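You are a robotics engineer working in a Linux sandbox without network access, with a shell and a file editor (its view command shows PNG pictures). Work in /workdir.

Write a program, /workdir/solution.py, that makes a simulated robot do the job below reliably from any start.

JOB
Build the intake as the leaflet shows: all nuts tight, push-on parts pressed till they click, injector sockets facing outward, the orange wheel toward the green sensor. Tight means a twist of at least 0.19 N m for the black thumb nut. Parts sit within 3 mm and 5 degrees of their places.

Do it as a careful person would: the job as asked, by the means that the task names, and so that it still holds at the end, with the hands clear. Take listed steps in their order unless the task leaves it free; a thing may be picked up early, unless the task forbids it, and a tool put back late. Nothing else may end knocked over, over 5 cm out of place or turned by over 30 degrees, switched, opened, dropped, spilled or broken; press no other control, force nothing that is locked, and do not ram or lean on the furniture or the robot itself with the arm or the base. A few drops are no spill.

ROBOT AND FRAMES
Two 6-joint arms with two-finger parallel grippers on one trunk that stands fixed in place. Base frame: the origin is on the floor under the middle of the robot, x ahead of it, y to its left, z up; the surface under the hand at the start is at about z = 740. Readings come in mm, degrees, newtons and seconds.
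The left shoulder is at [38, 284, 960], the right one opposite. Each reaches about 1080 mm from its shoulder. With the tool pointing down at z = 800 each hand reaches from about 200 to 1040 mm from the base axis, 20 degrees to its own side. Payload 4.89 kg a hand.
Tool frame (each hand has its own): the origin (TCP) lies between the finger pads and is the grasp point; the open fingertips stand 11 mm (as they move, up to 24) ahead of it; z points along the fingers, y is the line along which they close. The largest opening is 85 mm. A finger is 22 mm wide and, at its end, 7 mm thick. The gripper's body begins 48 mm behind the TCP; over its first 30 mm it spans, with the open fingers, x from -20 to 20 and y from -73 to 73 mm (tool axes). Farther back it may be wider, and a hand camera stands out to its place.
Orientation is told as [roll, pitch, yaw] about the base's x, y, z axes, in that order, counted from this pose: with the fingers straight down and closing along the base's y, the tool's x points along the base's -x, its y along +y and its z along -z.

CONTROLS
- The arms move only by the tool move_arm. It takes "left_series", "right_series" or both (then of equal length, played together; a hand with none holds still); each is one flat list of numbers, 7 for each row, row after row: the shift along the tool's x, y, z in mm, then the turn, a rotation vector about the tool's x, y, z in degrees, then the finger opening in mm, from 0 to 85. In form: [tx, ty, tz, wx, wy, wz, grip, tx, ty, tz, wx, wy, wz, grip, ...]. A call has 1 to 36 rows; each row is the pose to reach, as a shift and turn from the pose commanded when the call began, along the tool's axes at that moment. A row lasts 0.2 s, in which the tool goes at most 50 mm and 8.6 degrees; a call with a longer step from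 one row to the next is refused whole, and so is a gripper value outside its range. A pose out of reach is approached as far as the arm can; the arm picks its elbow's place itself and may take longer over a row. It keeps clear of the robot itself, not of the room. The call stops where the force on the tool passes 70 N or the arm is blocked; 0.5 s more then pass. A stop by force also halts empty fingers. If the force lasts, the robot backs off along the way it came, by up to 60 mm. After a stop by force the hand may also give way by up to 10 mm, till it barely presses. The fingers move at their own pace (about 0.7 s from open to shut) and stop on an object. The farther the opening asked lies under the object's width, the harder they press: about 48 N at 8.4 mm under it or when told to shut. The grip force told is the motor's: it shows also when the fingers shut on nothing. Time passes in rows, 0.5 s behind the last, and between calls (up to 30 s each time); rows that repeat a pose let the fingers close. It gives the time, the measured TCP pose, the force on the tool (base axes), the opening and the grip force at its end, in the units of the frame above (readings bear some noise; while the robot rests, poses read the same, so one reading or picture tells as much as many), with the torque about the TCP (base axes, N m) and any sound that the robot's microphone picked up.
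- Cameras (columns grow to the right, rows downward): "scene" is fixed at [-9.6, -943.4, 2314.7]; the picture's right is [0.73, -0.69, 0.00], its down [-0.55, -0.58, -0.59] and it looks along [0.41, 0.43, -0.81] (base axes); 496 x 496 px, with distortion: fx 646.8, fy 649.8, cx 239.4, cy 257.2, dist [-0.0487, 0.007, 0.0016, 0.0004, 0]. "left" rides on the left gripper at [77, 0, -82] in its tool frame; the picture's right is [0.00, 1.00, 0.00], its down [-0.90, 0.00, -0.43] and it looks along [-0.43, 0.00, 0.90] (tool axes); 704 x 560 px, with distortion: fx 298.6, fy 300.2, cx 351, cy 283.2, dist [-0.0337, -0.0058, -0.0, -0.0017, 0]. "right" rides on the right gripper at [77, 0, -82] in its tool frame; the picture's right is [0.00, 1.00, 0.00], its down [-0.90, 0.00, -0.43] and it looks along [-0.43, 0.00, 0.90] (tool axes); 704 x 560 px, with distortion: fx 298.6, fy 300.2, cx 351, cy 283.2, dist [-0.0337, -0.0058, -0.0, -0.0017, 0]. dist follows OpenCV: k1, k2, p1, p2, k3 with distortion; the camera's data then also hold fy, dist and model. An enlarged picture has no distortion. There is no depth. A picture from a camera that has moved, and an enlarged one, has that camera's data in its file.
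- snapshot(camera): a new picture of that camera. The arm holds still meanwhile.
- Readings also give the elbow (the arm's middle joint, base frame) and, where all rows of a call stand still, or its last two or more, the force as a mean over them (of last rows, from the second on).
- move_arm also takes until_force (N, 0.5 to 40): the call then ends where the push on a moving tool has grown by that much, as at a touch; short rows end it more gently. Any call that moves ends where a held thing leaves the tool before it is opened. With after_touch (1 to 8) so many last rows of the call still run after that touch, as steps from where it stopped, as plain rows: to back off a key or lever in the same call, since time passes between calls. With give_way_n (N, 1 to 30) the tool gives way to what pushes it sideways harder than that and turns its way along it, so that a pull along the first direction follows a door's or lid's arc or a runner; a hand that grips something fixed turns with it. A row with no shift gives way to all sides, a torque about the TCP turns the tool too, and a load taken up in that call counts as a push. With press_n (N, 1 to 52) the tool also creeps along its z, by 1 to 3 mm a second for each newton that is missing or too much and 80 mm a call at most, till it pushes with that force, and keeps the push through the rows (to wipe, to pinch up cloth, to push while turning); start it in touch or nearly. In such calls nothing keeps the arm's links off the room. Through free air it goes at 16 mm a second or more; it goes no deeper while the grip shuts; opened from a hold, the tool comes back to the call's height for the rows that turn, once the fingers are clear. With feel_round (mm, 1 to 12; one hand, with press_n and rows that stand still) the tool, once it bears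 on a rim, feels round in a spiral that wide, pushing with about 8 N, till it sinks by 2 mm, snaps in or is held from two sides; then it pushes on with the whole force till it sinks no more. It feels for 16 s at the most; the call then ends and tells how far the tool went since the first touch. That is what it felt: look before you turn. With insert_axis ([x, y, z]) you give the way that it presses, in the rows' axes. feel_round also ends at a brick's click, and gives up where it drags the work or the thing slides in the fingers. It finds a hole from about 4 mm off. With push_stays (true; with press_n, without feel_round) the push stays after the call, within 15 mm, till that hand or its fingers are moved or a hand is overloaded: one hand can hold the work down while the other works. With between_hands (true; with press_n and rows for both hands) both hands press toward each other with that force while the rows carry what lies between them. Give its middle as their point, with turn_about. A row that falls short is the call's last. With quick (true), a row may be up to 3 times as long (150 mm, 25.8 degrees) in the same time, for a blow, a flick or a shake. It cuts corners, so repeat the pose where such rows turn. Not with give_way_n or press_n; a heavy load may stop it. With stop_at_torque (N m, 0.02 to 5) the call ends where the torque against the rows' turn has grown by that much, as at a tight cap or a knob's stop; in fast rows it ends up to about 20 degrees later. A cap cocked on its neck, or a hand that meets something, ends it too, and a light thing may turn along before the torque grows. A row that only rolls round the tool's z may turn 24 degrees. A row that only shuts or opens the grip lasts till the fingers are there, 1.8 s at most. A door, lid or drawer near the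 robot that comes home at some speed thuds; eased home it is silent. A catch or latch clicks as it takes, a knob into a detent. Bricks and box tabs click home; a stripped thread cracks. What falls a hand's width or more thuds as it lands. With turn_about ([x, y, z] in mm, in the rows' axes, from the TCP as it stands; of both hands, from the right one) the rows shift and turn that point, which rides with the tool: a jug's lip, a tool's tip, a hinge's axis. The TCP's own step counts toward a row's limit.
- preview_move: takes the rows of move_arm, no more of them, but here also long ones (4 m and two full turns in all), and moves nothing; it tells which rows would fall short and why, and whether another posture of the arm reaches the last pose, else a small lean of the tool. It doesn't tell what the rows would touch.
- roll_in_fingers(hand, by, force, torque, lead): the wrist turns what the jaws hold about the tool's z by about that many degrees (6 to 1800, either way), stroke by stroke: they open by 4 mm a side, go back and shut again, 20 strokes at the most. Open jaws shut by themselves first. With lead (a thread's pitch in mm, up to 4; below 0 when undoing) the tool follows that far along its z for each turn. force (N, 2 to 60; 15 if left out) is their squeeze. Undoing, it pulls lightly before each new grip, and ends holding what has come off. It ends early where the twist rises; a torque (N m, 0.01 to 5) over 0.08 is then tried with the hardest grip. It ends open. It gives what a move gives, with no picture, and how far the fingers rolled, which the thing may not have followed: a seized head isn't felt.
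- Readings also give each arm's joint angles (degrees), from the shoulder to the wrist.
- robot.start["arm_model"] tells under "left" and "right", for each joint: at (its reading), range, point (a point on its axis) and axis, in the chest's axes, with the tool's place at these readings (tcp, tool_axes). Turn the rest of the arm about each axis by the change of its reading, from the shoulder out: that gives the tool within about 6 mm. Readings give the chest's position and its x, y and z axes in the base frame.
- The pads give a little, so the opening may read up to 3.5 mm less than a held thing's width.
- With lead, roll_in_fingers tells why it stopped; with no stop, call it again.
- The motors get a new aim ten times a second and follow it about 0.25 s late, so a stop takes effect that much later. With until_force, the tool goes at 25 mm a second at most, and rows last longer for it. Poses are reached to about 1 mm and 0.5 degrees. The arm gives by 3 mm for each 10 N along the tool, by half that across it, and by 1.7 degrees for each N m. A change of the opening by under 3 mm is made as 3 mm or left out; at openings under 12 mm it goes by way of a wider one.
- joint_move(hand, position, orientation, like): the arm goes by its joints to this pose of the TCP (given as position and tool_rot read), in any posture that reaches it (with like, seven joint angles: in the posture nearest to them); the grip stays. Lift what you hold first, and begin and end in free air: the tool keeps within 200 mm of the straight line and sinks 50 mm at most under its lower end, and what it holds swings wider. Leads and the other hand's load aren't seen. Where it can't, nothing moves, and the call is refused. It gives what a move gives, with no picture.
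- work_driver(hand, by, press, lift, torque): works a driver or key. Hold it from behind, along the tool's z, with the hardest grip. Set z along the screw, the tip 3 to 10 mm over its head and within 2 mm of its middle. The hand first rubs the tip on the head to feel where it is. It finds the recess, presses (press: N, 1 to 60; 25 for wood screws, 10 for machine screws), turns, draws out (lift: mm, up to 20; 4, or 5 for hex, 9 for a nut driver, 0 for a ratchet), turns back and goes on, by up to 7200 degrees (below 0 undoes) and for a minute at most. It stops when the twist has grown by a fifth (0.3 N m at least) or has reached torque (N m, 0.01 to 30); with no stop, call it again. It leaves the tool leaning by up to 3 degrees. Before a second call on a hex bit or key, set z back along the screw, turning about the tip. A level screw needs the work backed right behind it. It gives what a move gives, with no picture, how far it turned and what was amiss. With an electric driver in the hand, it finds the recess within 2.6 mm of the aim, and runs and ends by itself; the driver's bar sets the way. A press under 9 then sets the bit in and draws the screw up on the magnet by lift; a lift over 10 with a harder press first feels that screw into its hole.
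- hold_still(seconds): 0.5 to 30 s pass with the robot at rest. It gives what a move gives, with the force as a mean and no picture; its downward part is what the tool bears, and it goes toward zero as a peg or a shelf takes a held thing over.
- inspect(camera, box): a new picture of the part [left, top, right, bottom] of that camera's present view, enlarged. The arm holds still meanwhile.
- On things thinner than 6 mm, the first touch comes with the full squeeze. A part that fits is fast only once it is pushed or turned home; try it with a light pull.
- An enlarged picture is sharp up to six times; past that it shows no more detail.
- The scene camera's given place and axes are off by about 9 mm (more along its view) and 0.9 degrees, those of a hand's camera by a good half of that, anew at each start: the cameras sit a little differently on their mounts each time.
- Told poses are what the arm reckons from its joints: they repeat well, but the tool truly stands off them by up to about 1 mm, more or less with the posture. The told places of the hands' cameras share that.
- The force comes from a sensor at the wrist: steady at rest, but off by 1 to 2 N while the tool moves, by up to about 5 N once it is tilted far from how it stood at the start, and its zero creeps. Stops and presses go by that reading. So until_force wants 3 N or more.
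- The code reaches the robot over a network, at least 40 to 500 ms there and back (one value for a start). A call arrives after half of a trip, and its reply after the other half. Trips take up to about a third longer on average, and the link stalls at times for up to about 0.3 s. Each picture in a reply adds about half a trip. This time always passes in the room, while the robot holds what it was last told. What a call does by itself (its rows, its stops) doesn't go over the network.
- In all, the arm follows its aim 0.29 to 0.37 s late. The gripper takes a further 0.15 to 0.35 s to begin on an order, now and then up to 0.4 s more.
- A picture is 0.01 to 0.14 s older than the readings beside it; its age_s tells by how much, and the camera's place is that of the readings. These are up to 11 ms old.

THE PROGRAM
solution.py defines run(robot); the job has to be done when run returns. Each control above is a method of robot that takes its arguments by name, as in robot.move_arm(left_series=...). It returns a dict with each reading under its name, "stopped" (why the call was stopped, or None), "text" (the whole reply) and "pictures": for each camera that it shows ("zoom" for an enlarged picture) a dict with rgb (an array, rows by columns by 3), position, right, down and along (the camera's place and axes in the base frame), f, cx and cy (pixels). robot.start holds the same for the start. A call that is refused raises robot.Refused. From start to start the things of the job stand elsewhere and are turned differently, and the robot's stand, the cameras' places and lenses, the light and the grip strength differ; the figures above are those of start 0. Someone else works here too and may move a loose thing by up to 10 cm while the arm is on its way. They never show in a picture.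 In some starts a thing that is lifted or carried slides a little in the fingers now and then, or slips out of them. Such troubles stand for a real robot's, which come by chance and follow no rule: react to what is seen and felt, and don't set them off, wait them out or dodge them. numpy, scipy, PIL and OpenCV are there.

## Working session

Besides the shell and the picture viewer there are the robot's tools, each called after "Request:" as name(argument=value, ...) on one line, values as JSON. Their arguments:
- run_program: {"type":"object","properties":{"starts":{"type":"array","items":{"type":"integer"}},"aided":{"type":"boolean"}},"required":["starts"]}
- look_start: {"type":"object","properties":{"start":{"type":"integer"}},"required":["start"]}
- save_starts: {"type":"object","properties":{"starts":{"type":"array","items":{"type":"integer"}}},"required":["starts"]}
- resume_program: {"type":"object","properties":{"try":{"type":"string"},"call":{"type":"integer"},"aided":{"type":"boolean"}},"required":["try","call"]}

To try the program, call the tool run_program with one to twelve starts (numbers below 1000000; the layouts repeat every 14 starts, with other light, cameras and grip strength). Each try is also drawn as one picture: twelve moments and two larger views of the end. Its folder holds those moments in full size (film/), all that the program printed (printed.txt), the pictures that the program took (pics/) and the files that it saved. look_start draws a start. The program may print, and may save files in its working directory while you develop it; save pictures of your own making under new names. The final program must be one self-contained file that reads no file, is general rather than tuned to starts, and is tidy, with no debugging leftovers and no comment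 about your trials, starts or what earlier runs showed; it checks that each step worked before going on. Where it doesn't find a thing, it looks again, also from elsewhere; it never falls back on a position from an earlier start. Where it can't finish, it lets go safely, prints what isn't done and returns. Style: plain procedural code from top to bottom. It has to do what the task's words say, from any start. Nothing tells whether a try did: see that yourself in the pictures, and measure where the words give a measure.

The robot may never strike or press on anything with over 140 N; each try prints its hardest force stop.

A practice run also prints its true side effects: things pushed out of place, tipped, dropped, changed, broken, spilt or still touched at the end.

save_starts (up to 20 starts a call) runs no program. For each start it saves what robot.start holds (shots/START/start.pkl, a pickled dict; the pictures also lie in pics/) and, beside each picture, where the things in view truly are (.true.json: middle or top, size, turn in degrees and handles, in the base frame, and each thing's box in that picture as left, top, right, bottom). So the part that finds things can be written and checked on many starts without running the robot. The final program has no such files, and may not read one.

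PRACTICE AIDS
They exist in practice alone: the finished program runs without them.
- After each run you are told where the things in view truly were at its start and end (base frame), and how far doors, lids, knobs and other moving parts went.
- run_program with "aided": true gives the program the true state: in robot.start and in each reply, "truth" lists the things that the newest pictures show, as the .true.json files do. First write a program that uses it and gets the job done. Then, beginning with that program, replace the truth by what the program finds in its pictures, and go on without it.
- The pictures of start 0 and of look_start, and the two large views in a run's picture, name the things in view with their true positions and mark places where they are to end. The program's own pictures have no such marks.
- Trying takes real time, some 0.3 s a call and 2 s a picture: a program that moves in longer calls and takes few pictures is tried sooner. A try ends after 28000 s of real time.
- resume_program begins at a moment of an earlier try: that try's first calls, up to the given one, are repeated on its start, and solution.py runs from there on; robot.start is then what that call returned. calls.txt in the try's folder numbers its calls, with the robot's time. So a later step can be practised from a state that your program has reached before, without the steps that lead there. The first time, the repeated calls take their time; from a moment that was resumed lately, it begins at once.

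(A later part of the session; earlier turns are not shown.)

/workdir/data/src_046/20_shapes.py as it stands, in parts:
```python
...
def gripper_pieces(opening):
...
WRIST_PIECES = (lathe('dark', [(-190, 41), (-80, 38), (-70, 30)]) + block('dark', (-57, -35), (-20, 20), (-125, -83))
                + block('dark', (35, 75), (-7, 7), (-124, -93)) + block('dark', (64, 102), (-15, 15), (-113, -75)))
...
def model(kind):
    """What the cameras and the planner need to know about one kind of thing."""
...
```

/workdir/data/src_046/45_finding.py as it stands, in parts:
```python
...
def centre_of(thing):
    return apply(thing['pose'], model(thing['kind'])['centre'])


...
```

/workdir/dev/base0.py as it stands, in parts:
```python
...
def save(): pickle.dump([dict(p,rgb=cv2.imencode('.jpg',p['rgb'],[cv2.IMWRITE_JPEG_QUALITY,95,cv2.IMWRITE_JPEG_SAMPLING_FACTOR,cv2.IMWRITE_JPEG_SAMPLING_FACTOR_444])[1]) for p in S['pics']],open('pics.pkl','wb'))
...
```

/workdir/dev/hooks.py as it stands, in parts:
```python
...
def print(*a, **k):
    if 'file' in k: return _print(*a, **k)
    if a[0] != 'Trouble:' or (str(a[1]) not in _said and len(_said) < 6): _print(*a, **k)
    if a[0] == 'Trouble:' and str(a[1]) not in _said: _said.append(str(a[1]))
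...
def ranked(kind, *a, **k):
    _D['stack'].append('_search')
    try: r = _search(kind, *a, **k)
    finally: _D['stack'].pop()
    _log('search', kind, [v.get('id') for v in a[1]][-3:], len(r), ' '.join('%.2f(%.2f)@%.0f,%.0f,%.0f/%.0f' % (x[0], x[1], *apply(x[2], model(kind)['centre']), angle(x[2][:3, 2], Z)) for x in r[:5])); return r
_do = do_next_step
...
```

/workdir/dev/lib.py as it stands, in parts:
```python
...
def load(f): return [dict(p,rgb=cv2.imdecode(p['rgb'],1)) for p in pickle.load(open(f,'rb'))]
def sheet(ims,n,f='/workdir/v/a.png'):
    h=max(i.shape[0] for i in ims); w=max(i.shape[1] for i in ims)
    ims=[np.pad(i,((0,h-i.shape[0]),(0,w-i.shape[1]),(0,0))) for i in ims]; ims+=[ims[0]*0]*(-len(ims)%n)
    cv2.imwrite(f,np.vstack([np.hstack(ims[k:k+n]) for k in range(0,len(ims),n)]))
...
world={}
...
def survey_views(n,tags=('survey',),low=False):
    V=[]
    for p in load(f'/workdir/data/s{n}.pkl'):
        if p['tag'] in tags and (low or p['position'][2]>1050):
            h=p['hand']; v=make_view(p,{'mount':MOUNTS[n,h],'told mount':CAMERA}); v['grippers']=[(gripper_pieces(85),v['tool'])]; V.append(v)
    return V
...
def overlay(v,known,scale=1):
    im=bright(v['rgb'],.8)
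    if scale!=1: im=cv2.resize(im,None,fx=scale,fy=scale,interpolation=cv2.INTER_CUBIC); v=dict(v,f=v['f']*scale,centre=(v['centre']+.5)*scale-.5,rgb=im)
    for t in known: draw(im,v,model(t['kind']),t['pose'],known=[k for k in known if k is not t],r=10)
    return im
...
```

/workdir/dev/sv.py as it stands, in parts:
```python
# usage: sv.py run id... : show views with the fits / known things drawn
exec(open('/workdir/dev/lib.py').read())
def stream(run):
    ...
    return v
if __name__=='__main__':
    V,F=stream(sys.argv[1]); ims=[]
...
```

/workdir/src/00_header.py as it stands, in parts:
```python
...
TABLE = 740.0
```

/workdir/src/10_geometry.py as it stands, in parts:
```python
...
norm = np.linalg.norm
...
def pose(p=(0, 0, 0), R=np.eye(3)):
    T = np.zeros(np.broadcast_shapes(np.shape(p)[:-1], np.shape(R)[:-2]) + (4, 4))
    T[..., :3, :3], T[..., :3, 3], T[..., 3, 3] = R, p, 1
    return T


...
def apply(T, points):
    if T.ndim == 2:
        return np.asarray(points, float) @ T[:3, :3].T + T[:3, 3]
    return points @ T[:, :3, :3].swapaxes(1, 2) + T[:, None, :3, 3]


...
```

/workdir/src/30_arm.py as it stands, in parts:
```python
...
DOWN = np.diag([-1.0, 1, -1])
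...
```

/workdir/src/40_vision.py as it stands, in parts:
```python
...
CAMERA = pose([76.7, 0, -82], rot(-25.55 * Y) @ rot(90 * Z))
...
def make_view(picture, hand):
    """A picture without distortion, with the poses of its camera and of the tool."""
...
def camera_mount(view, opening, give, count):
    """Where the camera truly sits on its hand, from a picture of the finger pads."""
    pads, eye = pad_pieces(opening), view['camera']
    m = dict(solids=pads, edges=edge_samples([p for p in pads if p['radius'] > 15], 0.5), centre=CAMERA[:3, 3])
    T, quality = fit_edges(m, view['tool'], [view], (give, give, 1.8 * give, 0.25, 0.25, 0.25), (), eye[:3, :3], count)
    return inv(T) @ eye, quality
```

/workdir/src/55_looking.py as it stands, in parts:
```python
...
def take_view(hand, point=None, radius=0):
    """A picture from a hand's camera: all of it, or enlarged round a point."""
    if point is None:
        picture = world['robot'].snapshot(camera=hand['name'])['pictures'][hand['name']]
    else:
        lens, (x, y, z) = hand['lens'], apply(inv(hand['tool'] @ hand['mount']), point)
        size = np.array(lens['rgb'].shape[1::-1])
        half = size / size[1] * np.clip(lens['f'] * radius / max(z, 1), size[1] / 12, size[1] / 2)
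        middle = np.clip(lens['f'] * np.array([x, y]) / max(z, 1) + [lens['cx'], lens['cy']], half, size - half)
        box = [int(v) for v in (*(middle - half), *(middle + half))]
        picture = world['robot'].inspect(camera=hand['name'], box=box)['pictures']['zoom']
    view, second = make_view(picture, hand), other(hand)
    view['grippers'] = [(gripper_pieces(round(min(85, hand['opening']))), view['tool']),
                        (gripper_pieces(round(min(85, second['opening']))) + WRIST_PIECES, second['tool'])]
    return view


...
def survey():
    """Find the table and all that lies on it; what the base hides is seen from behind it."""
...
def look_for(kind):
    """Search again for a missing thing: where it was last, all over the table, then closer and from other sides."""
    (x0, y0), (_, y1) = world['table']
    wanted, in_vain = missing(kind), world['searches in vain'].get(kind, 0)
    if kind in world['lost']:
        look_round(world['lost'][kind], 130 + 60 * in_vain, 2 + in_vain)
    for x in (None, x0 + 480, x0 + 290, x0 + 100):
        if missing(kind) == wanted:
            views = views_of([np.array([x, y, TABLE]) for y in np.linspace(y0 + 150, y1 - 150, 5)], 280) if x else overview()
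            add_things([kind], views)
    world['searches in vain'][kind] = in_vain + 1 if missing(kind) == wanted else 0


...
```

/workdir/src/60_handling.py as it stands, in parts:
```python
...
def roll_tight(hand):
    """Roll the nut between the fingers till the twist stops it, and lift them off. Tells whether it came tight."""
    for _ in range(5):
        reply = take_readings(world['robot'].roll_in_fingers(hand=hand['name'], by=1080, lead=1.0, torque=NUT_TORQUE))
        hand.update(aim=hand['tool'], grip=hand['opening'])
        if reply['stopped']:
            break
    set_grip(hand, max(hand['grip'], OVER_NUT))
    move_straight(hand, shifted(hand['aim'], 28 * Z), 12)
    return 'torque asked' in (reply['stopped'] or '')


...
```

```bash
cd /workdir && grep -n "KIT" src/*.py | head -20; sed -n 1,200p src/50_planning.py | head -210
```

```text
src/45_finding.py:3:KIT = {'base': 1, 'leaflet': 1, 'cover': 1, 'holder': 1, 'rail': 1, 'blue trumpet': 2, 'filter': 1, 'injector': 4,
src/55_looking.py:105:    return KIT[kind] - sum(thing['kind'] == kind for thing in world['things'])
src/55_looking.py:125:    add_things(list(KIT)[:5], views, slice(1))
src/55_looking.py:134:    for kind in KIT:
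src/55_looking.py:136:    add_things(KIT, views)
src/55_looking.py:137:    for kind in filter(missing, KIT):
src/55_looking.py:181:    for kind in KIT:
# ---------------------------------------------------------------- room to move

MAP_CORNER, MAP_SIZE = np.array([250, -950]), np.array([1200, 1900])
# From easy to tight: the fingers' gap beside the part, the margin to other things, and the cost of it.
ROOMS = ((6, 4, 0), (4, 2.5, 1), (2.5, 1.2, 3))
ARM_MARGIN = 68


def footprint(thing):
    """The heights of a thing's top over the cells of the map that it covers."""
    if not np.array_equal(thing.get('drawn'), thing['pose']):
        thing['drawn'], thing['patches'] = thing['pose'], []
        for piece in model(thing['kind'])['solids']:
            corners = apply(thing['pose'], np.vstack(piece['rings']))[:, :2] - MAP_CORNER
            low, high = (np.clip(c, 0, MAP_SIZE).astype(int) for c in (corners.min(0), corners.max(0) + 2))
            x, y = np.arange(low[0], high[0])[:, None] + MAP_CORNER[0], np.arange(low[1], high[1]) + MAP_CORNER[1]
            normals = piece['normals'] @ thing['pose'][:3, :3].T
            bottom, top = np.zeros(high - low), np.full(high - low, 2000.0)
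            for (a, b, c), offset in zip(normals, piece['offsets'] + normals @ thing['pose'][:3, 3]):
                height = (offset - a * x - b * y) / (c or 1e-9)
                bottom, top = (np.maximum(bottom, height), top) if c < 0 else (bottom, np.minimum(top, height))
            thing['patches'].append((tuple(map(slice, low, high)), np.where(top >= bottom, top, 0).astype(np.int16)))
    return thing['patches']


def height_map(things):
    heights = np.zeros(MAP_SIZE, np.int16)
    for thing in things:
        for cells, tops in footprint(thing):
            heights[cells] = np.maximum(heights[cells], tops)
    return heights


def widened(heights, margin):
    size = 2 * round(margin) + 1
    shape = cv2.getStructuringElement(cv2.MORPH_ELLIPSE if margin < 5 else cv2.MORPH_RECT, (size, size))
    return cv2.dilate(heights, shape) + np.int16(margin + 1)


def room_maps(heights):
    """A map for the hand in each of the ROOMS, and one for the arm."""
    return [widened(heights, margin) for _, margin, _ in ROOMS] + [widened(heights, ARM_MARGIN)]


def height_at(heights, points):
    return heights[tuple(np.clip(points[..., k] - MAP_CORNER[k] + 0.5, 0, MAP_SIZE[k] - 1).astype(int) for k in (0, 1))]


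def clear_of(heights, points, floor=1.3):
    """Whether each point lies over the map and over the table."""
    return (points[..., 2] > height_at(heights, points)) & (points[..., 2] > TABLE + floor)


@functools.lru_cache(None)
def hand_points(opening):
    """Points on the hand; the farther from the fingertips, the more they stand out."""
    pads, pieces = pad_pieces(opening), gripper_pieces(opening)
    cloud = [edge_samples(pads, 4)[:, 0], *(ring for piece in pads for ring in piece['rings'])]
    for solids, step, margin in ((pieces[len(pads):], 7, 0.5), (WRIST_PIECES, 13, 5)):
        points, normals, _ = surface_samples(solids, step)
        cloud += [points + margin * normals, edge_samples(solids, 2 * step)[:, 0]]
    return np.vstack(cloud)


def arm_is_clear(hand, poses, tall):
    """Whether the arm's links stay over the table and over the arm's map."""
    return clear_of(tall, arm_balls(hand, poses)[..., :8, :], ARM_MARGIN).all()


def room_at(hand, T, width, maps):
    """The easiest of the ROOMS in which the fingers can come down round a part and shut; None if none."""
    if clear_of(maps[-2], apply(T, hand_points(round(width)))).all() and arm_is_clear(hand, T, maps[-1]):
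        for room, heights in zip(ROOMS, maps):
            points = hand_points(min(85, round(width + 2 * room[0])))
            if all(clear_of(heights, apply(P, points)).all() for P in (T, backed_off(T, 20))):
                return room
    return None


def backed_off(T, distance):
    """The pose from which the fingers come down: as straight above as the plane of their pads allows."""
    return shifted(T, distance * unit(Z - T[..., :3, 1] * T[..., 2:3, 1]))


def way_is_clear(hand, poses, heights, tall):
    """Whether the arm, the hand and what it holds can pass through the poses."""
    poses = np.concatenate([line(A, B, 12) for A, B in zip(poses, poses[1:])])
    joints = joints_for(hand, poses)
    balls = arm_at(hand, joints)[1]
    if not in_range(joints, 5).all() or not clear_of(tall, balls[:, :9], ARM_MARGIN).all():
        return False
    if arm_gap(balls, arm_balls(other(hand), other(hand)['aim'])).min() < 10 or shoulder_gap(hand, balls).min() < 5:
        return False
    points = hand_points(round(min(85, hand['opening'])))
    if hand['held']:
        points = np.vstack([points, apply(hand['hold'], skin_points(hand['held']['kind'], 500))])
    return clear_of(heights, apply(poses, points), 8).all()


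def way_up(hand, T, height):
    """The corners of a way up from a pose; at the end of the arm's reach it slants towards the shoulder."""
    inward = unit((hand['shoulder'] - T[:3, 3]) * [1, 1, 0])
    for early, late in ((0, 0), (0, 0.3), (0, 0.6), (0.3, 0.6)):
        first = shifted(T, min(height, 30) * (Z + early * inward))
        top = shifted(first, max(height - 30, 0) * (Z + late * inward))
        if in_range(joints_for(hand, np.array([first, top])), 2 + 10 * early).all():
            return [T, first, top]
    return None


def plan_way(hand, goal):
    """Rows that lead to a pose, over all that stands between."""
    plain = height_map(others())
    heights, tall = widened(plain, 12), widened(plain, ARM_MARGIN)
    rises = []
    for T in (hand['aim'], goal):
        ways = filter(None, (way_up(hand, T, height) for height in (0, 20, 45, 75, 110, 150, 200, 260)))
        rises.append([way for way in ways if way_is_clear(hand, [way[-1]] * 2, heights, tall)])
    ends = sorted(itertools.product(*rises), key=lambda pair: pair[0][-1][2, 3] + pair[1][-1][2, 3])
    inner = between(hand['aim'], goal, 0.5)
    inner[:3, 3] = 520, inner[1, 3], TABLE + 330
    for through in ([], [inner]):
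        for up, down in ends:
            stations = [up[-1], *through, down[-1]]
            across = [T for A, B in zip(stations, stations[1:]) for T in joint_way(hand, A, B, 20 if hand['held'] else 35)]
            if in_range(joints_for(hand, np.array(stations)), 5).all() and way_is_clear(hand, [up[-1]] + across, heights, tall):
                rows = [[T for A, B, step in zip(way, way[1:], steps) if not np.allclose(A, B) for T in line(A, B, step)]
                        for way, steps in ((up, (20, 20)), (down[::-1], (20, 10)))]
                return rows[0] + across + rows[1]
    return None


# ---------------------------------------------------------------- holds and routes

def pinch(at, width, spins_of_fingers, tilts, bites, cost=0, axes=np.eye(3)):
    """Holds whose pads meet at a point. `bites` tells how far the fingertips reach past it."""
    at = np.array([0, 0, at] if np.isscalar(at) else at, float)
    turns = pairs(turn(np.array(spins_of_fingers)[:, None] * Z), turn(np.array(tilts)[:, None] * Y))
    return [(pose(at, axes) @ turns @ pose(R=DOWN) @ pose((bite - fingertip(width)) * Z), width, cost + 0.7 * i)
            for i, bite in enumerate(bites)]


def around(middles, spread, step):
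    return [middle + offset for middle in middles for offset in np.arange(-spread, spread + 0.1, step)]


ANY_SPIN, ALONG_X, ALONG_Y = range(0, 360, 15), (90, 270), (0, 180)
STEEP, ANY_TILT, SIDEWAYS = around([0], 30, 7.5), around([0], 135, 7.5), around([-90, 90], 40, 10)
ENDS = rot(90 * X)
PINCHES = {
    'injector': pinch(31, 17, around(ALONG_Y, 15, 7.5), STEEP, (7, 4))
    + pinch(9, 17, np.arange(0, 360, 7.5), SIDEWAYS, (5.5, 3.5))
    + pinch(12, 17, np.arange(0, 360, 7.5), SIDEWAYS, (5.5, 3.5), 0.3)
    + pinch((-5.2, 0, 31.5), 27.3, around(ALONG_X, 7.5, 7.5), SIDEWAYS, (5, 3), 1)
    + pinch(52, 10, np.arange(0, 360, 7.5), SIDEWAYS, (4,), 2) + pinch(26, 52, ALONG_Y, ANY_SPIN, (5, 3), 2, ENDS),
    'rail': [hold for y in (0, -20, 20) for hold in pinch((0, y, 18), 19, ALONG_X, ANY_TILT, (7, 2), abs(y) / 10)],
    'cover': pinch(53, 40, ANY_SPIN, STEEP, (4.5, 3, 1.5)),
    'nut': pinch(9.6, 23.2, ANY_SPIN, ANY_TILT + [-6, -4.5, 4.5, 6], (5.5, 3, 1))
    + pinch(6.5, 23.2, ANY_SPIN, SIDEWAYS, (5.5, 3, 1), 0.5) + pinch(7.5, 15, ALONG_Y, ANY_SPIN, (7,), 2, ENDS),
    'blue trumpet': pinch(53, 50, ANY_SPIN, ANY_TILT, (12, 7)) + pinch(9.5, 42, ANY_SPIN, SIDEWAYS, (10,), 1),
    'silver trumpet': pinch(35, 50, ANY_SPIN, ANY_TILT, (11, 7)) + pinch(9.5, 42, ANY_SPIN, SIDEWAYS, (10,), 1),
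    'green sensor': pinch(16, 18, ANY_SPIN, ANY_TILT, (6, 4)) + pinch(4, 19, ANY_SPIN, SIDEWAYS, (6, 4), 1.5)
    + pinch(13, 26, ALONG_Y, ANY_SPIN, (7,), 2, ENDS),
    'grey sensor': pinch(9.5, 20, ALONG_X, ANY_TILT, (5.5, 3.5)) + pinch(9.5, 28, ALONG_Y, ANY_TILT, (5.5, 3.5))
    + pinch(12.5, 25, ALONG_Y, ANY_SPIN, (4,), 2, ENDS),
    'restrictor': pinch(50, 47, ANY_SPIN, ANY_TILT, (11, 7)) + pinch(8, 49, ANY_SPIN, SIDEWAYS, (11,), 1)
    + pinch(31, 62, ALONG_Y, ANY_SPIN, (10,), 2, ENDS),
    'throttle': pinch(17, 48.6, ANY_SPIN, ANY_TILT, (9, 4)) + pinch(32, 39.6, ANY_SPIN, STEEP, (4.5,), 2),
    'filter': pinch(50, 48, ANY_SPIN, ANY_TILT, (10, 5)) + pinch(13, 57.2, ANY_SPIN, SIDEWAYS, (8,), 1),
}


def only_pads_touch(points, width):
    """Whether a part, given by its points in the tool's frame, keeps clear of the rest of the gripper."""
    x, y, z = points.T
    back = fingertip(width) - z
    beside = (back > 0) & (abs(x) < np.interp(back, (0, 3.7, 30, 36), (7.3, 11.3, 11.3, 20)))
    return not (beside & (abs(y) < width / 2 + 35) & ((abs(y) > width / 2 + 1) | (z < -45))).any()


@functools.lru_cache(None)
def holds(kind):
    """The tool poses in a part's frame at which it is usually held, their widths and their costs."""
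    points = np.vstack([skin_points(kind, 1500), model(kind)['corners']])
    kept = [(G, width, cost) for poses, width, cost in PINCHES[kind] for G in poses
            if only_pads_touch(apply(inv(G), points), width)]
    return tuple(map(np.array, zip(*kept)))


def rough_holds(hand, kind, P, count=20000):
    """Holds found by trial for a part as it lies: wherever two of its faces would meet the pads squarely."""
    m, random, up = model(kind), np.random.default_rng(), P[2, :3]
    skin, normals = (m[key][::1 + len(m['skin']) // 3000] for key in ('skin', 'skin_normals'))
    i = random.choice(np.flatnonzero(abs(normals @ up) < 0.6), count)
    y = unit(normals[i] + random.normal(0, 0.07, (count, 3)))
    z = np.einsum('nij,nj->ni', rot(y * random.uniform(-60, 60, (count, 1))), unit(y * (y @ up)[:, None] - up))
    tips = pose(skin[i], np.stack([np.cross(y, z), y, z], -1)) @ pose(random.uniform((-6, 0, 3), (6, 0, 11), (count, 3)))
    kept = [(np.eye(4), 0, np.inf)]
    for G in tips[stance_cost(hand, P @ tips @ pose(-22 * Z)) < np.inf][:4000]:
        points, facing = apply(inv(G), skin), normals @ G[:3, 1]
```

```bash
cd /workdir && cat runs/047_start104/printed.txt; echo; for r in runs/045_start70 runs/045_start75; do echo == $r; awk '/DROP grey/{p=1} /=== STEP 15/{p=0} p' $r/log.txt | grep -v "fit \|route_for\|-> leg\|look_at_held\|grip \|PRESS\| press \|line_up" | sed 's/  */ /g' | cut -c1-190 | head -48; done
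```

```text
Trouble: the injector slipped out
Trouble: the injector cannot be taken from where it lies
Trouble: the injector cannot be taken from where it lies
Trouble: the nut is no longer at its place
Trouble: the nut is not where it seemed to be
Trouble: the nut cannot be taken from where it lies
Trouble: the nut is not where it seemed to be
The intake is built.

== runs/045_start70
1305 3955.5 DROP grey sensor [ 6.3 80.5 134.8]
1306 3957.7 TROUBLE the grey sensor slipped out
1306 3957.7 lose grey sensor[815. -92. 887.]
1307 3959.9 === STEP 14 grey sensor cpu 987
1307 3959.9 look_for grey sensor
1307 3959.9 look_round grey sensor[815. -92. 887.] 130
1313 3978.6 search grey sensor [1311, 1313] 4 1.16(0.48)@907,-183,753/0 1.04(0.40)@904,-179,753/0 0.90(0.42)@900,-178,750/91 0.67(0.32)@901,-174,753/0
1313 3978.6 examine grey sensor[ 907. -183. 753.] leg[right w28 (6, 4, 0) last=True cost6.7]
1318 3992.6 search grey sensor [1318] 10 1.61(0.87)@906,-186,753/0 1.60(0.87)@906,-186,753/0 1.02(0.46)@902,-185,750/90 0.99(0.45)@910,-187,750/90 0.90(0.26)@905,-185,753/0
1318 3992.6 -> True
1318 3992.6 come_over grey sensor[ 906. -186. 753.] leg[right w28 (6, 4, 0) last=True cost6.9]
1320 3996.6 pick_up grey sensor[ 906. -186. 752.] leg[right w28 (6, 4, 0) last=True cost6.9]
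1320 3996.6 grasp right grey sensor[ 906. -186. 752.] [ 906. -185.8 767.3]l0 28
1324 4004.4 REPLY move_arm {'stopped': 'stopped in row 5 (right hand): the held thing left the tool; the commanded pose is now the measured one'}
1324 4004.4 SLIP right at [ 906.2 -185.6 857. ] rel base [ 98. -15.1 117.5] pick ('grey sensor', [906.0, -186.0, 767.0], 3996.6) w 0.0 43.8 None []
1324 4004.4 TROUBLE the grey sensor slipped out
1324 4004.4 lose grey sensor[ 906. -185. 842.]
1325 4007.0 === STEP 14 grey sensor cpu 991
1325 4007.0 look_for grey sensor
1325 4007.0 look_round grey sensor[ 906. -185. 842.] 130
1332 4026.5 search grey sensor [1329, 1332] 5 1.18(0.43)@902,-177,753/0 1.03(0.34)@902,-178,753/0 0.98(0.41)@902,-182,753/0 0.64(0.35)@501,-13,754/90 0.17(0.39)@828,-458,754/91
1333 4030.7 examine grey sensor[ 902. -177. 753.] leg[right w28 (6, 4, 0) last=True cost6.2]
1336 4033.9 search grey sensor [1336] 5 1.64(0.82)@901,-176,753/0 1.64(0.82)@901,-176,753/0 0.96(0.29)@902,-176,753/0 0.92(0.27)@901,-176,753/0 0.77(0.23)@901,-174,754/90
1336 4033.9 -> True
1336 4033.9 come_over grey sensor[ 901. -176. 753.] leg[right w28 (6, 4, 0) last=True cost6.2]
1338 4037.4 pick_up grey sensor[ 901. -176. 752.] leg[right w28 (6, 4, 0) last=True cost6.2]
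1338 4037.4 grasp right grey sensor[ 901. -176. 752.] [ 901.2 -176.1 767.3]l0 28
1341 4043.8 insert right cover[ 808. -171. 830.] [ 0. 82. 45.]l180 6
1360 4073.6 is_seated grey sensor[808. -88. 859.] [808.2 -89. 846.2]l180 right
1361 4073.6 -> True
== runs/045_start75
1084 3076.5 DROP grey sensor [-20.7 60.9 128.8]
1085 3078.8 TROUBLE the grey sensor slipped out
1085 3078.8 lose grey sensor[737. 190. 881.]
1086 3080.9 === STEP 14 grey sensor cpu 644
1086 3080.9 look_for grey sensor
1086 3080.9 look_round grey sensor[737. 190. 881.] 130
1091 3092.2 search grey sensor [1089, 1091] 5 0.56(0.27)@451,95,753/0 0.47(0.17)@450,307,753/0 0.46(0.27)@458,89,753/0 0.43(0.19)@455,307,753/0 0.40(0.18)@451,97,753/0
1091 3092.2 search grey sensor [1089, 1091] 0 
1091 3092.2 search_perched grey sensor[737. 190. 881.] (dict,dict) n21 130
1091 3092.2 search grey sensor [1089, 1091] 13 0.75(0.51)@732,161,839/95 0.70(0.53)@720,205,832/98 0.64(0.48)@721,183,844/163 0.61(0.42)@714,176,833/91 0.60(0.50)@729,152,841/9
1091 3092.2 check_doubtful grey sensor n5
1091 3092.2 examine grey sensor[732. 161. 839.]
1094 3105.6 search grey sensor [1094, 1093] 0 
1094 3105.6 search grey sensor [1093] 0 
1094 3105.6 search_perched grey sensor[732. 161. 839.] (dict,dict) n21 25
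1094 3105.6 search grey sensor [1094, 1093] 13 1.05(0.54)@703,168,820/79 1.04(0.49)@704,166,821/79 0.87(0.45)@705,166,832/81 0.87(0.45)@706,166,836/78 0.81(0.45)@699,165,815/80
1097 3118.9 search grey sensor [1093, 1097, 1096] 0 
1097 3118.9 search grey sensor [1096] 0 
1097 3118.9 search_perched grey sensor[703. 168. 820.] (dict,dict,dict) n21 25
1097 3118.9 search grey sensor [1093, 1097, 1096] 13 0.87(0.59)@703,170,808/79 0.67(0.36)@713,151,801/114 0.64(0.37)@711,151,807/123 0.58(0.40)@699,176,822/174 0.57(0.39)@715,154,792/101
1101 3138.2 search grey sensor [1096, 1101, 1100] 0 
1101 3138.2 search grey sensor [1100] 4 0.79(0.34)@612,90,753/0 0.25(0.24)@608,84,753/0 0.22(0.31)@608,84,750/90 0.20(0.27)@610,88,754/90
1101 3138.2 search_perched grey sensor[703. 170. 808.] n5 n21 25
1101 3138.2 search grey sensor [1096, 1101, 1100] 13 0.92(0.65)@702,171,809/80 0.83(0.49)@703,172,812/79 0.80(0.48)@701,167,816/78 0.76(0.48)@700,164,817/76 0.73(0.37)@704,158,820/107
1105 3160.8 search grey sensor [1100, 1105, 1104] 0 
1105 3160.8 search grey sensor [1104] 0 
1105 3160.8 search_perched grey sensor[702. 171. 809.] n7 n21 25
1105 3160.8 search grey sensor [1100, 1105, 1104] 13 0.96(0.68)@702,171,809/78 0.86(0.52)@724,186,787/86 0.82(0.45)@703,167,813/79 0.80(0.44)@703,167,812/79 0.80(0.43)@705,168,811/92
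1105 3160.8 -> True
1106 3180.7 examine grey sensor[702. 171. 809.] leg[left w20 (2.5, 1.2, 3) last=False cost14.7]
1109 3183.4 search grey sensor [1109, 1108] 0 
1109 3183.4 search grey sensor [1108] 0 
1109 3183.4 search_perched grey sensor[702. 171. 809.] (dict,dict) n21 25
1109 3183.4 search grey sensor [1109, 1108] 13 1.23(0.74)@703,171,807/78 1.20(0.65)@705,170,803/86 1.18(0.65)@705,170,804/86 1.05(0.52)@706,168,803/91 0.99(0.48)@705,166,822/89
1112 3194.6 search grey sensor [1108, 1112, 1111] 0 
1112 3194.6 search grey sensor [1111] 0 
1112 3194.6 search_perched grey sensor[703. 171. 807.] n4 n21 25
1112 3194.6 search grey sensor [1108, 1112, 1111] 13 1.28(0.71)@703,171,808/78 1.27(0.71)@703,171,808/78 1.27(0.71)@703,171,808/78 1.02(0.46)@703,173,813/83 1.01(0.46)@706,167,806/92
1112 3194.6 -> True
1112 3194.6 come_over grey sensor[703. 171. 808.] leg[right w20 (2.5, 1.2, 3) last=False cost16.4]
1117 3223.7 pick_up grey sensor[704. 171. 808.] leg[right w20 (2.5, 1.2, 3) last=False cost16.4]
1117 3223.7 grasp right grey sensor[704. 171. 808.] [697.8 172.5 840.4]l32 20.29
1120 3229.3 put_down right [ 710. -240. 740.]l180 6
1130 3250.7 examine grey sensor[ 710. -240. 753.] leg[left w20 (6, 4, 0) last=True cost6.1]
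1135 3262.4 search grey sensor [1135] 6 1.64(0.85)@710,-240,753/0 1.63(0.85)@710,-240,753/0 1.63(0.85)@710,-240,753/0 0.94(0.37)@709,-240,754/90 0.91(0.50)@711,-234,753/0
1135 3262.4 -> True
1135 3262.4 come_over grey sensor[ 710. -240. 753.] leg[left w20 (6, 4, 0) last=True cost6.0]
1137 3265.3 pick_up grey sensor[ 710. -240. 752.] leg[left w20 (6, 4, 0) last=True cost6.0]
```

```bash
cd /workdir && python - <<'P'
import glob,os,json
from PIL import Image,ImageDraw
n=lambda f:int(os.path.basename(f).split('_')[0])
fs=sorted(glob.glob('runs/047_start104/pics/*.png'),key=n)
print(' '.join(os.path.basename(f)[:-4].replace('_zoom','z').replace('_left','l').replace('_right','r') for f in fs))
P
awk '{printf "%s:%d:%s ", $1,$2,$4} END {print ""}' runs/047_start104/calls.txt | sed 's/move_arm/m/g; s/snapshot/S/g; s/inspect/I/g; s/roll_in_fingers/ROLL/g' | tr ' ' '\n' | grep -v ":m$" | tr '\n' ' ' | fold -w 220 | sed -n 3,11p
```

```text
000_scene 000l 000r 002z 005z 007z 010z 013l 016l 018l 021l 025r 027r 030r 032r 035r 037r 040r 046l 047z 050z 057z 062z 072z 073r 075z 076r 090z 096l 097z 100l 101z 104l 105z 110z 115z 120z 133r 135r 138r 139z 143l 145z 147z 153z 158z 168z 169r 181z 185l 186z 188z 194z 198z 208z 209r 222z 224r 225z 228r 229z 232r 233z 236z 242r 243z 253l 254z 257l 258z 260z 266l 267z 276l 277z 279z 284z 289z 298z 299r 316z 318z 320z 322z 324z 327r 328z 330z 337z 338r 340z 341r 350z 354r 355z 357z 362z 363r 377z 380r 381z 383z 386r 387z 389r 390z 392z 398z 399r 413z 416r 417z 419z 425z 426r 437z 440r 441z 443z 449z 450r 460z 463r 464z 466z 473z 474r 484z 487r 488z 490z 495z 496r 506z 508z 510z 512z 514z 518r 519z 521z 527z 528r 538z 539r 551z 555l 556z 558z 564z 565l 579z 583l 584z 586l 587z 589l 590z 592l 593z 598r 600r 603r 604z 607r 608z 610r 611z 613r 614z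 616r 617z 620r 621z 625r 626z 628r 629z 632r 633z 636r 637z 640r 642r 646l 647z 650z 655l 656z 666r 667z 669z 675z 676r 689z 692r 693z 695z 702r 703z 713l 714z 716z 721l 722z 732r 733z 735z 740z 741r 756z 759r 760z 762z 769r 770z 778r 779z 781z 787z 788r 798z 801r 802z 804z 812r 813z 821r 822z 824z 830z 831r 842z 845r 846z 848z 854z 855r 868z 871r 872z 874z 880z 881r 893z
7:I 167:457:I 176:479:I 177:480:S 189:496:I 191:504:S 192:504:I 194:514:S 195:514:I 198:527:S 199:528:I 202:537:I 207:545:S 208:545:I 218:570:S 219:570:I 221:575:S 222:575:I 224:584:I 230:597:S 231:598:I 239:615:S 240:61
5:I 242:619:I 247:630:I 251:639:I 260:661:I 261:662:S 277:683:I 279:687:I 281:690:I 283:692:I 285:695:I 288:702:S 289:702:I 291:706:I 297:719:I 298:720:S 300:722:I 301:722:S 310:734:I 313:747:S 314:747:I 316:752:I 321:76
3:I 322:763:S 330:842:ROLL 331:904:ROLL 332:927:ROLL 334:929:I 337:943:S 338:944:I 340:948:I 342:959:S 343:959:I 345:964:S 346:964:I 348:971:I 354:985:I 355:986:S 363:1063:ROLL 364:1124:ROLL 365:1147:ROLL 367:1149:I 370:
1156:S 371:1157:I 373:1160:I 379:1174:I 380:1174:S 390:1187:I 393:1194:S 394:1194:I 396:1198:I 402:1211:I 403:1211:S 413:1224:I 416:1231:S 417:1231:I 419:1235:I 425:1247:I 426:1248:S 436:1261:I 439:1267:S 440:1267:I 442:
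1271:I 447:1281:I 448:1282:S 458:1295:I 460:1300:I 462:1302:I 464:1305:I 466:1308:I 469:1314:S 470:1314:I 472:1318:I 478:1331:I 479:1331:S 489:1343:I 490:1344:S 502:1359:I 506:1373:S 507:1373:I 509:1377:I 514:1389:I 515:
1389:S 523:1467:ROLL 524:1529:ROLL 525:1553:ROLL 527:1555:I 531:1567:S 532:1567:I 534:1572:S 535:1573:I 537:1584:S 538:1584:I 540:1597:S 541:1597:I 546:1622:S 548:1627:S 550:1638:S 551:1638:I 554:1653:S 555:1653:I 557:16
62:S 558:1663:I 560:1672:S 561:1672:I 563:1694:S 564:1695:I 567:1710:S 568:1710:I 571:1745:S 572:1745:I 574:1754:S 575:1755:I 578:1774:S 579:1774:I 582:1794:S 583:1795:I 586:1810:S 588:1816:S 592:1831:S 593:1832:I 595:18
36:I 600:1847:S 601:1847:I 611:1873:S 612:1873:I 614:1878:I 620:1893:I 621:1893:S 629:1972:ROLL 630:2034:ROLL 631:2057:ROLL 633:2058:I 636:2067:S 637:2067:I 639:2072:I 645:2089:S 646:2089:I 656:2114:S 657:2115:I 659:2119
:I 664:2131:S 665:2131:I 675:2155:S 676:2156:I 678:2159:I 683:2170:I 684:2170:S 698:2188:I 701:2197:S 702:2197:I 704:2201:I 711:2221:S 712:2222:I 720:2239:S 721:2239:I 723:2242:I 729:2257:I 730:2257:S 740:2270:I 743:2280
```

```bash
cd /workdir && python - <<'P'
import glob,os,json
from PIL import Image,ImageDraw
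n=lambda f:int(os.path.basename(f).split('_')[0])
fs=sorted(glob.glob('runs/047_start104/pics/*.png'),key=n)
names=[f for f in fs if 583<=n(f)<=656]
cols=6;w=320;h=int(w*560/704); rows=(len(names)+cols-1)//cols
S=Image.new('RGB',(cols*w,rows*h))
for i,f in enumerate(names):
    im=Image.open(f).convert('RGB').resize((w,h)); d=ImageDraw.Draw(im); d.rectangle((0,0,90,12),fill='black'); d.text((2,0),os.path.basename(f)[:-4],fill='yellow')
    S.paste(im,((i%cols)*w,(i//cols)*h))
S.save('view/s104.png')
P
```

```text
(no output)
```

View /workdir/view/s104.png

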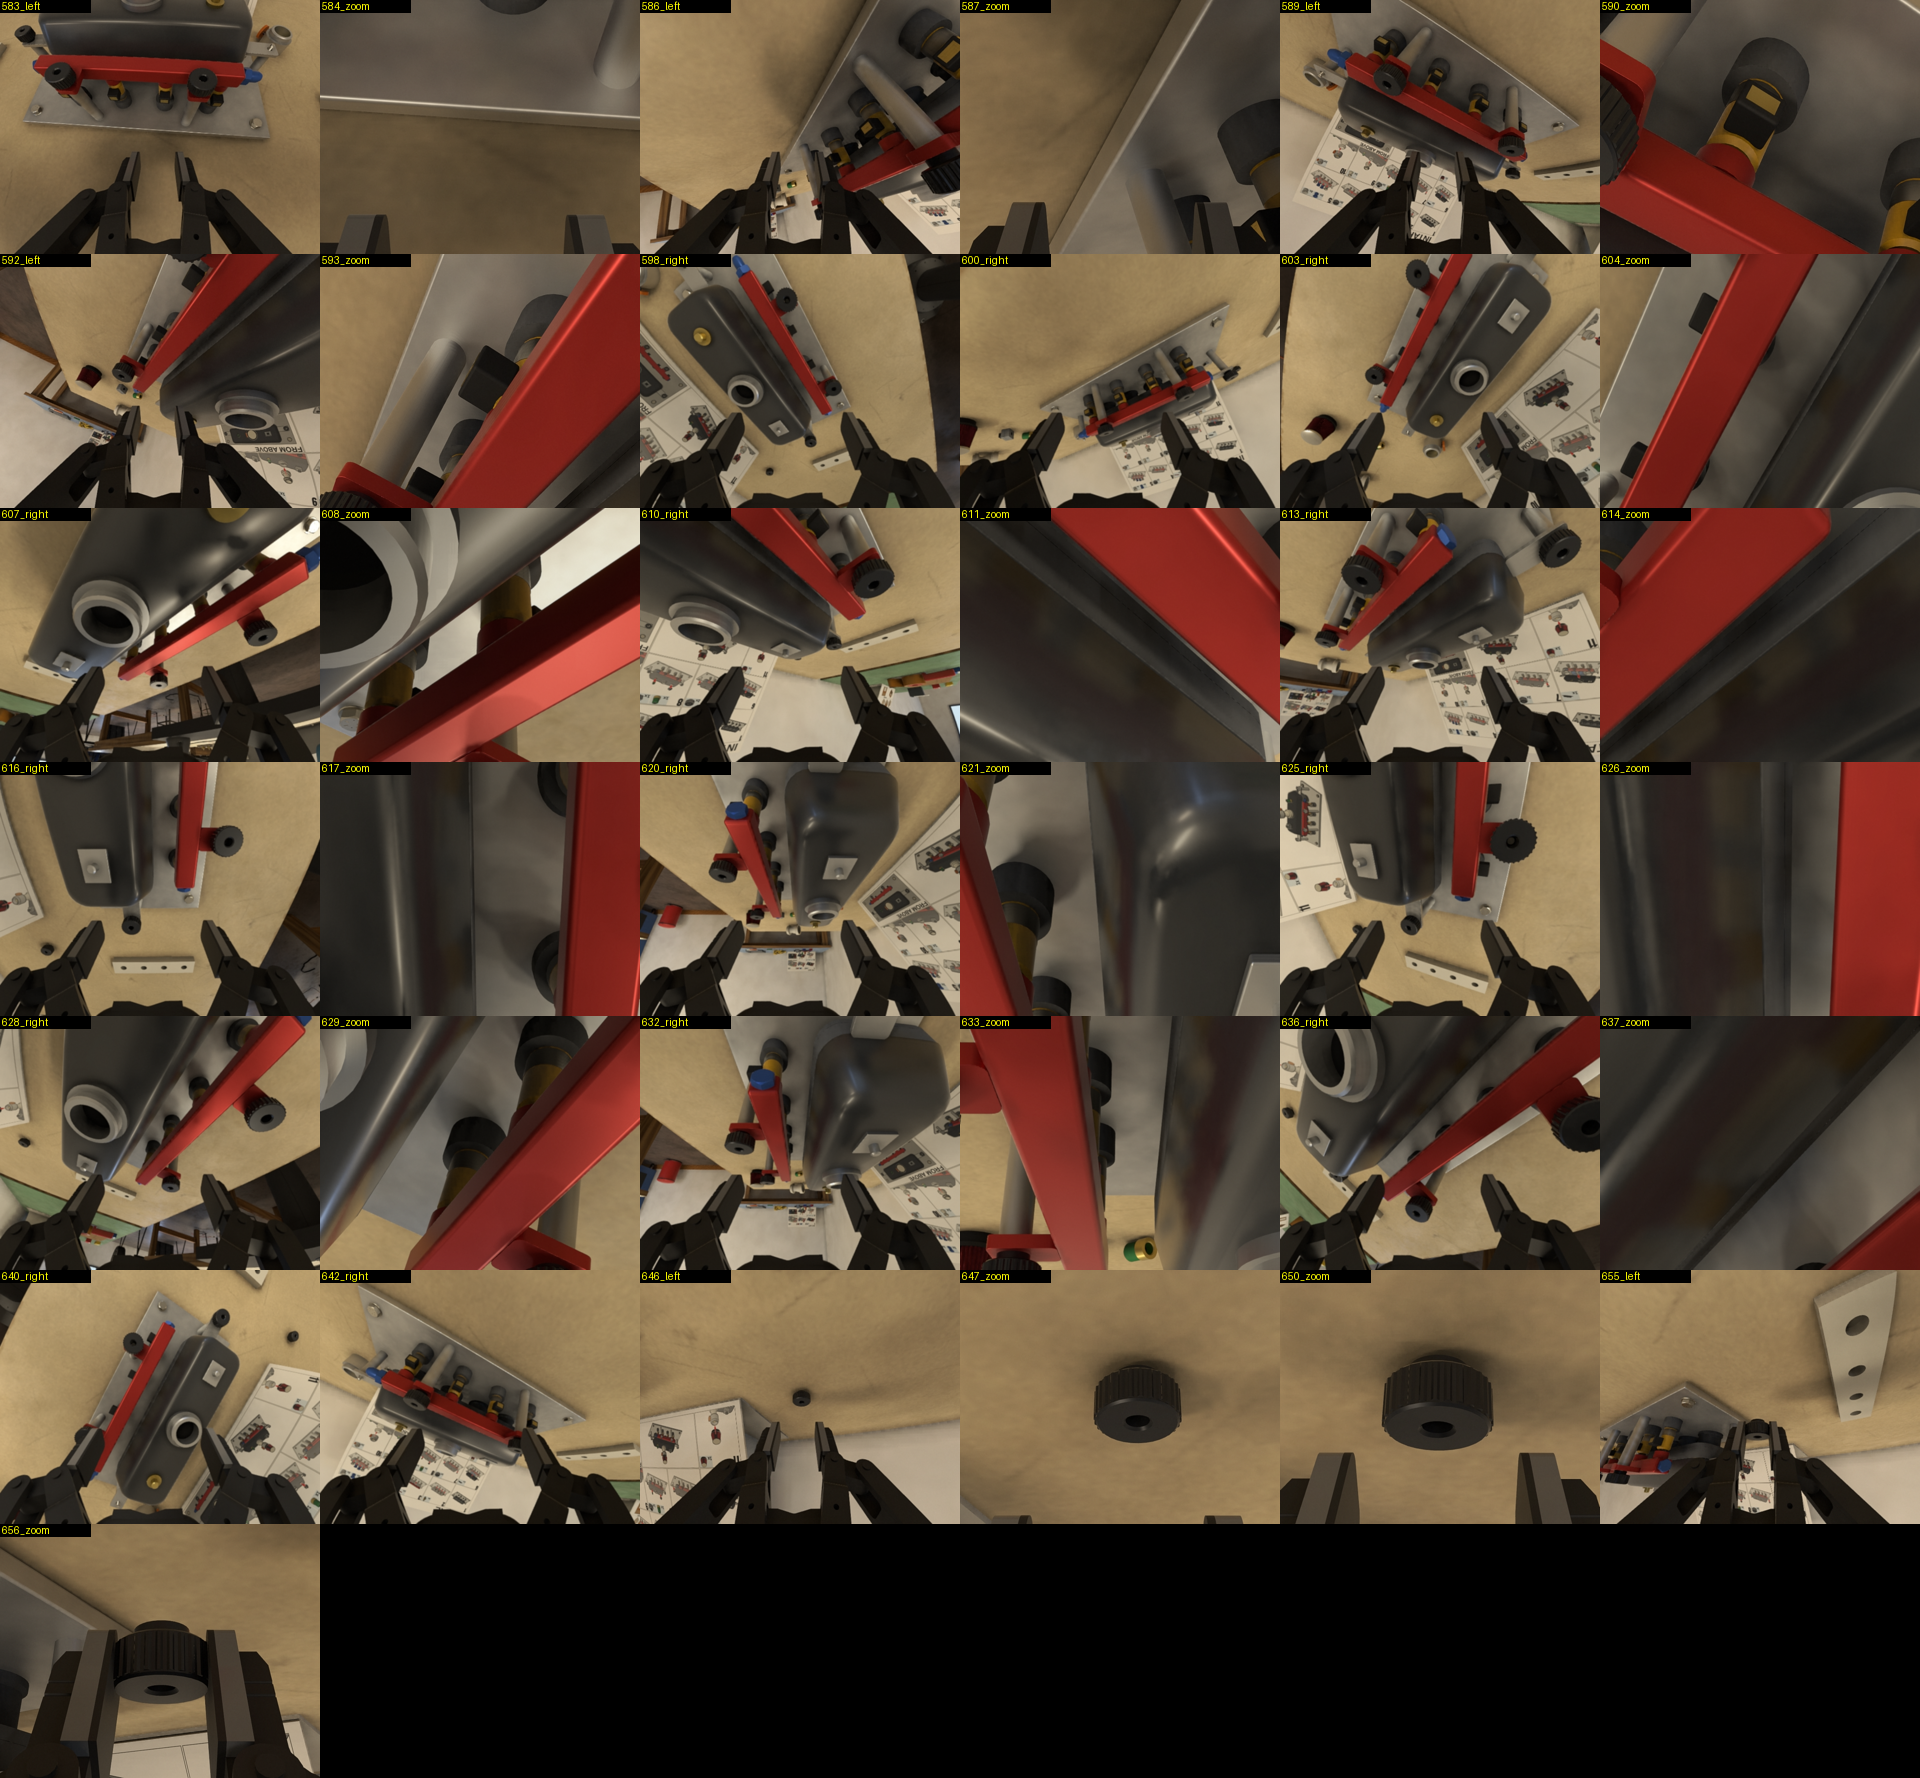

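```bash
cd /workdir && cat > dev/t_replay.py <<'P'
# replays calibration and survey from a run's pics
exec(open('/workdir/dev/lib.py').read())
import os
from PIL import Image
cv2.setNumThreads(1)
def pic(f):
    p=json.load(open(f[:-4]+'.json')); p['rgb']=np.array(Image.open(f).convert('RGB')); return p
def replay(run):
    fs=sorted(glob.glob('/workdir/runs/%s/pics/*.png'%run),key=lambda f:int(os.path.basename(f).split('_')[0]))[3:]
    world.clear(); world.update({'things':[],'lost':{},'searches in vain':{},'wood':np.log([200,165,115],dtype=np.float32)})
    H={n:{'told mount':CAMERA,'mount':CAMERA} for n in ('left','right')}
    for k,n in enumerate(H):
        for j,(o,give,count) in enumerate(((20,4.5,20000),(85,.4,0))):
            H[n]['mount'],q=camera_mount(make_view(pic(fs[2*k+j]),H[n]),o,give,count)
    vs=[]
    for f in fs[4:15]:
        n='left' if 'left' in f else 'right'; v=make_view(pic(f),H[n]); o=pose([440,560*(-1 if n=='left' else 1),TABLE+330],DOWN)
        v['grippers']=[(gripper_pieces(85),v['tool']),(gripper_pieces(85)+WRIST_PIECES,o)]; vs.append(v)
    return vs
_s=search
def search(kind,*a):
    r=_s(kind,*a)
    if kind in SHOW:
        seen=[]; 
        for m,q,T in r:
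            c=apply(T,model(kind)['centre'])
            if not any(norm(c-s[2])<12 for s in seen): seen.append((m,q,c))
        print('  ',kind,' '.join('%.2f(%.2f)@%.0f,%.0f'%(m,q,*c[:2]) for m,q,c in seen[:6]))
    return r
SHOW=('nut','grey sensor')
if __name__=='__main__':
  for run in sys.argv[1:]:
    vs=replay(run); overview=lambda: vs[:8]; views_of=lambda *a: vs[8:]; check_doubtful=lambda k,f: print('   doubtful',k)
    print(run); survey()
    print('  ',[(t['kind'],centre_of(t)[:2].round().tolist()) for t in world['things'] if t['kind'] in SHOW+('base',)],flush=True)
P
(OMP_NUM_THREADS=1 python dev/t_replay.py 047_start96 > /tmp/a.txt 2>&1 &); OMP_NUM_THREADS=1 python dev/t_replay.py 047_start104 > /tmp/b.txt 2>&1; sleep 10; cat /tmp/a.txt /tmp/b.txt | cut -c1-260
```

```text
047_start96
   grey sensor 1.01(0.58)@493,-315 0.86(0.42)@811,-21 0.64(0.33)@822,-23 0.51(0.31)@821,-11 0.26(0.57)@808,-97
   nut 1.26(0.41)@822,-16 1.19(0.57)@533,389 1.18(0.56)@768,358 1.18(0.54)@541,237 0.57(0.36)@821,-93
   [('base', [723.0, -70.0]), ('grey sensor', [493.0, -315.0]), ('nut', [822.0, -16.0]), ('nut', [533.0, 389.0]), ('nut', [768.0, 358.0]), ('nut', [541.0, 237.0])]
047_start104
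   grey sensor 1.04(0.51)@752,-497 0.13(0.12)@734,-148 -0.53(0.23)@721,-194
   nut 1.19(0.57)@637,186 1.07(0.49)@705,293 1.02(0.44)@625,92 0.55(0.20)@729,-148 0.51(0.25)@722,-103 0.37(0.27)@731,-232
   nut 0.99(0.42)@730,-203 0.94(0.50)@732,-232 0.66(0.32)@725,-136 0.63(0.39)@723,-109
   doubtful green sensor
   [('base', [823.0, -170.0]), ('grey sensor', [752.0, -497.0]), ('nut', [637.0, 186.0]), ('nut', [705.0, 293.0]), ('nut', [625.0, 92.0]), ('nut', [730.0, -203.0])]
```

```bash
cd /workdir && cat > /tmp/t.py <<'P'
__name__='x'
exec(open('/workdir/dev/t_replay.py').read())
vs=replay('047_start104'); overview=lambda: vs[:8]; views_of=lambda *a: vs[8:]; check_doubtful=lambda k,f: None
survey(); print(world['table']); print([(t['kind'],centre_of(t).round().tolist()) for t in world['things']])
pickle.dump((vs,{k:v for k,v in world.items()}),open('/tmp/s104.pkl','wb'))
sheet([cv2.resize(overlay(vs[i],world['things']),None,fx=.9,fy=.9,interpolation=cv2.INTER_AREA) for i in (0,1,2,5,6,8,9,10,4)],3,'/workdir/view/a.png')
P
OMP_NUM_THREADS=1 python /tmp/t.py | cut -c1-900
```

```text
   grey sensor 1.04(0.51)@752,-497 0.13(0.12)@734,-148 -0.53(0.23)@721,-194
   nut 1.19(0.57)@637,186 1.07(0.49)@705,293 1.02(0.44)@625,92 0.55(0.20)@729,-148 0.51(0.25)@722,-103 0.37(0.27)@731,-232
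   nut 0.99(0.42)@730,-203 0.94(0.50)@732,-232 0.66(0.32)@725,-136 0.63(0.39)@723,-109
[[ 545. -820.]
 [1225.  480.]]
[('base', [823.0, -170.0, 786.0]), ('leaflet', [1110.0, -176.0, 872.0]), ('cover', [675.0, -140.0, 769.0]), ('holder', [813.0, 176.0, 747.0]), ('rail', [793.0, 107.0, 754.0]), ('blue trumpet', [726.0, -381.0, 767.0]), ('blue trumpet', [950.0, -512.0, 767.0]), ('filter', [661.0, -486.0, 767.0]), ('injector', [611.0, 331.0, 749.0]), ('injector', [884.0, 328.0, 750.0]), ('injector', [826.0, 28.0, 749.0]), ('injector', [785.0, 260.0, 748.0]), ('restrictor', [800.0, -677.0, 765.0]), ('throttle', [937.0, -404.0, 758.0]), ('silver trumpet', [951.0, -292.0, 758.0]), ('silver trumpet', [819.0, -396.0, 758.0]), ('grey sensor', [752.0, -497.0, 750.0]), ('nut', [637.0, 186.0, 748.0]), ('nut', [705.0, 293.0, 748.0]), ('nut', [625.0, 92.0, 748.0]), ('nut', [730.0, -203.0, 752.0])]
```

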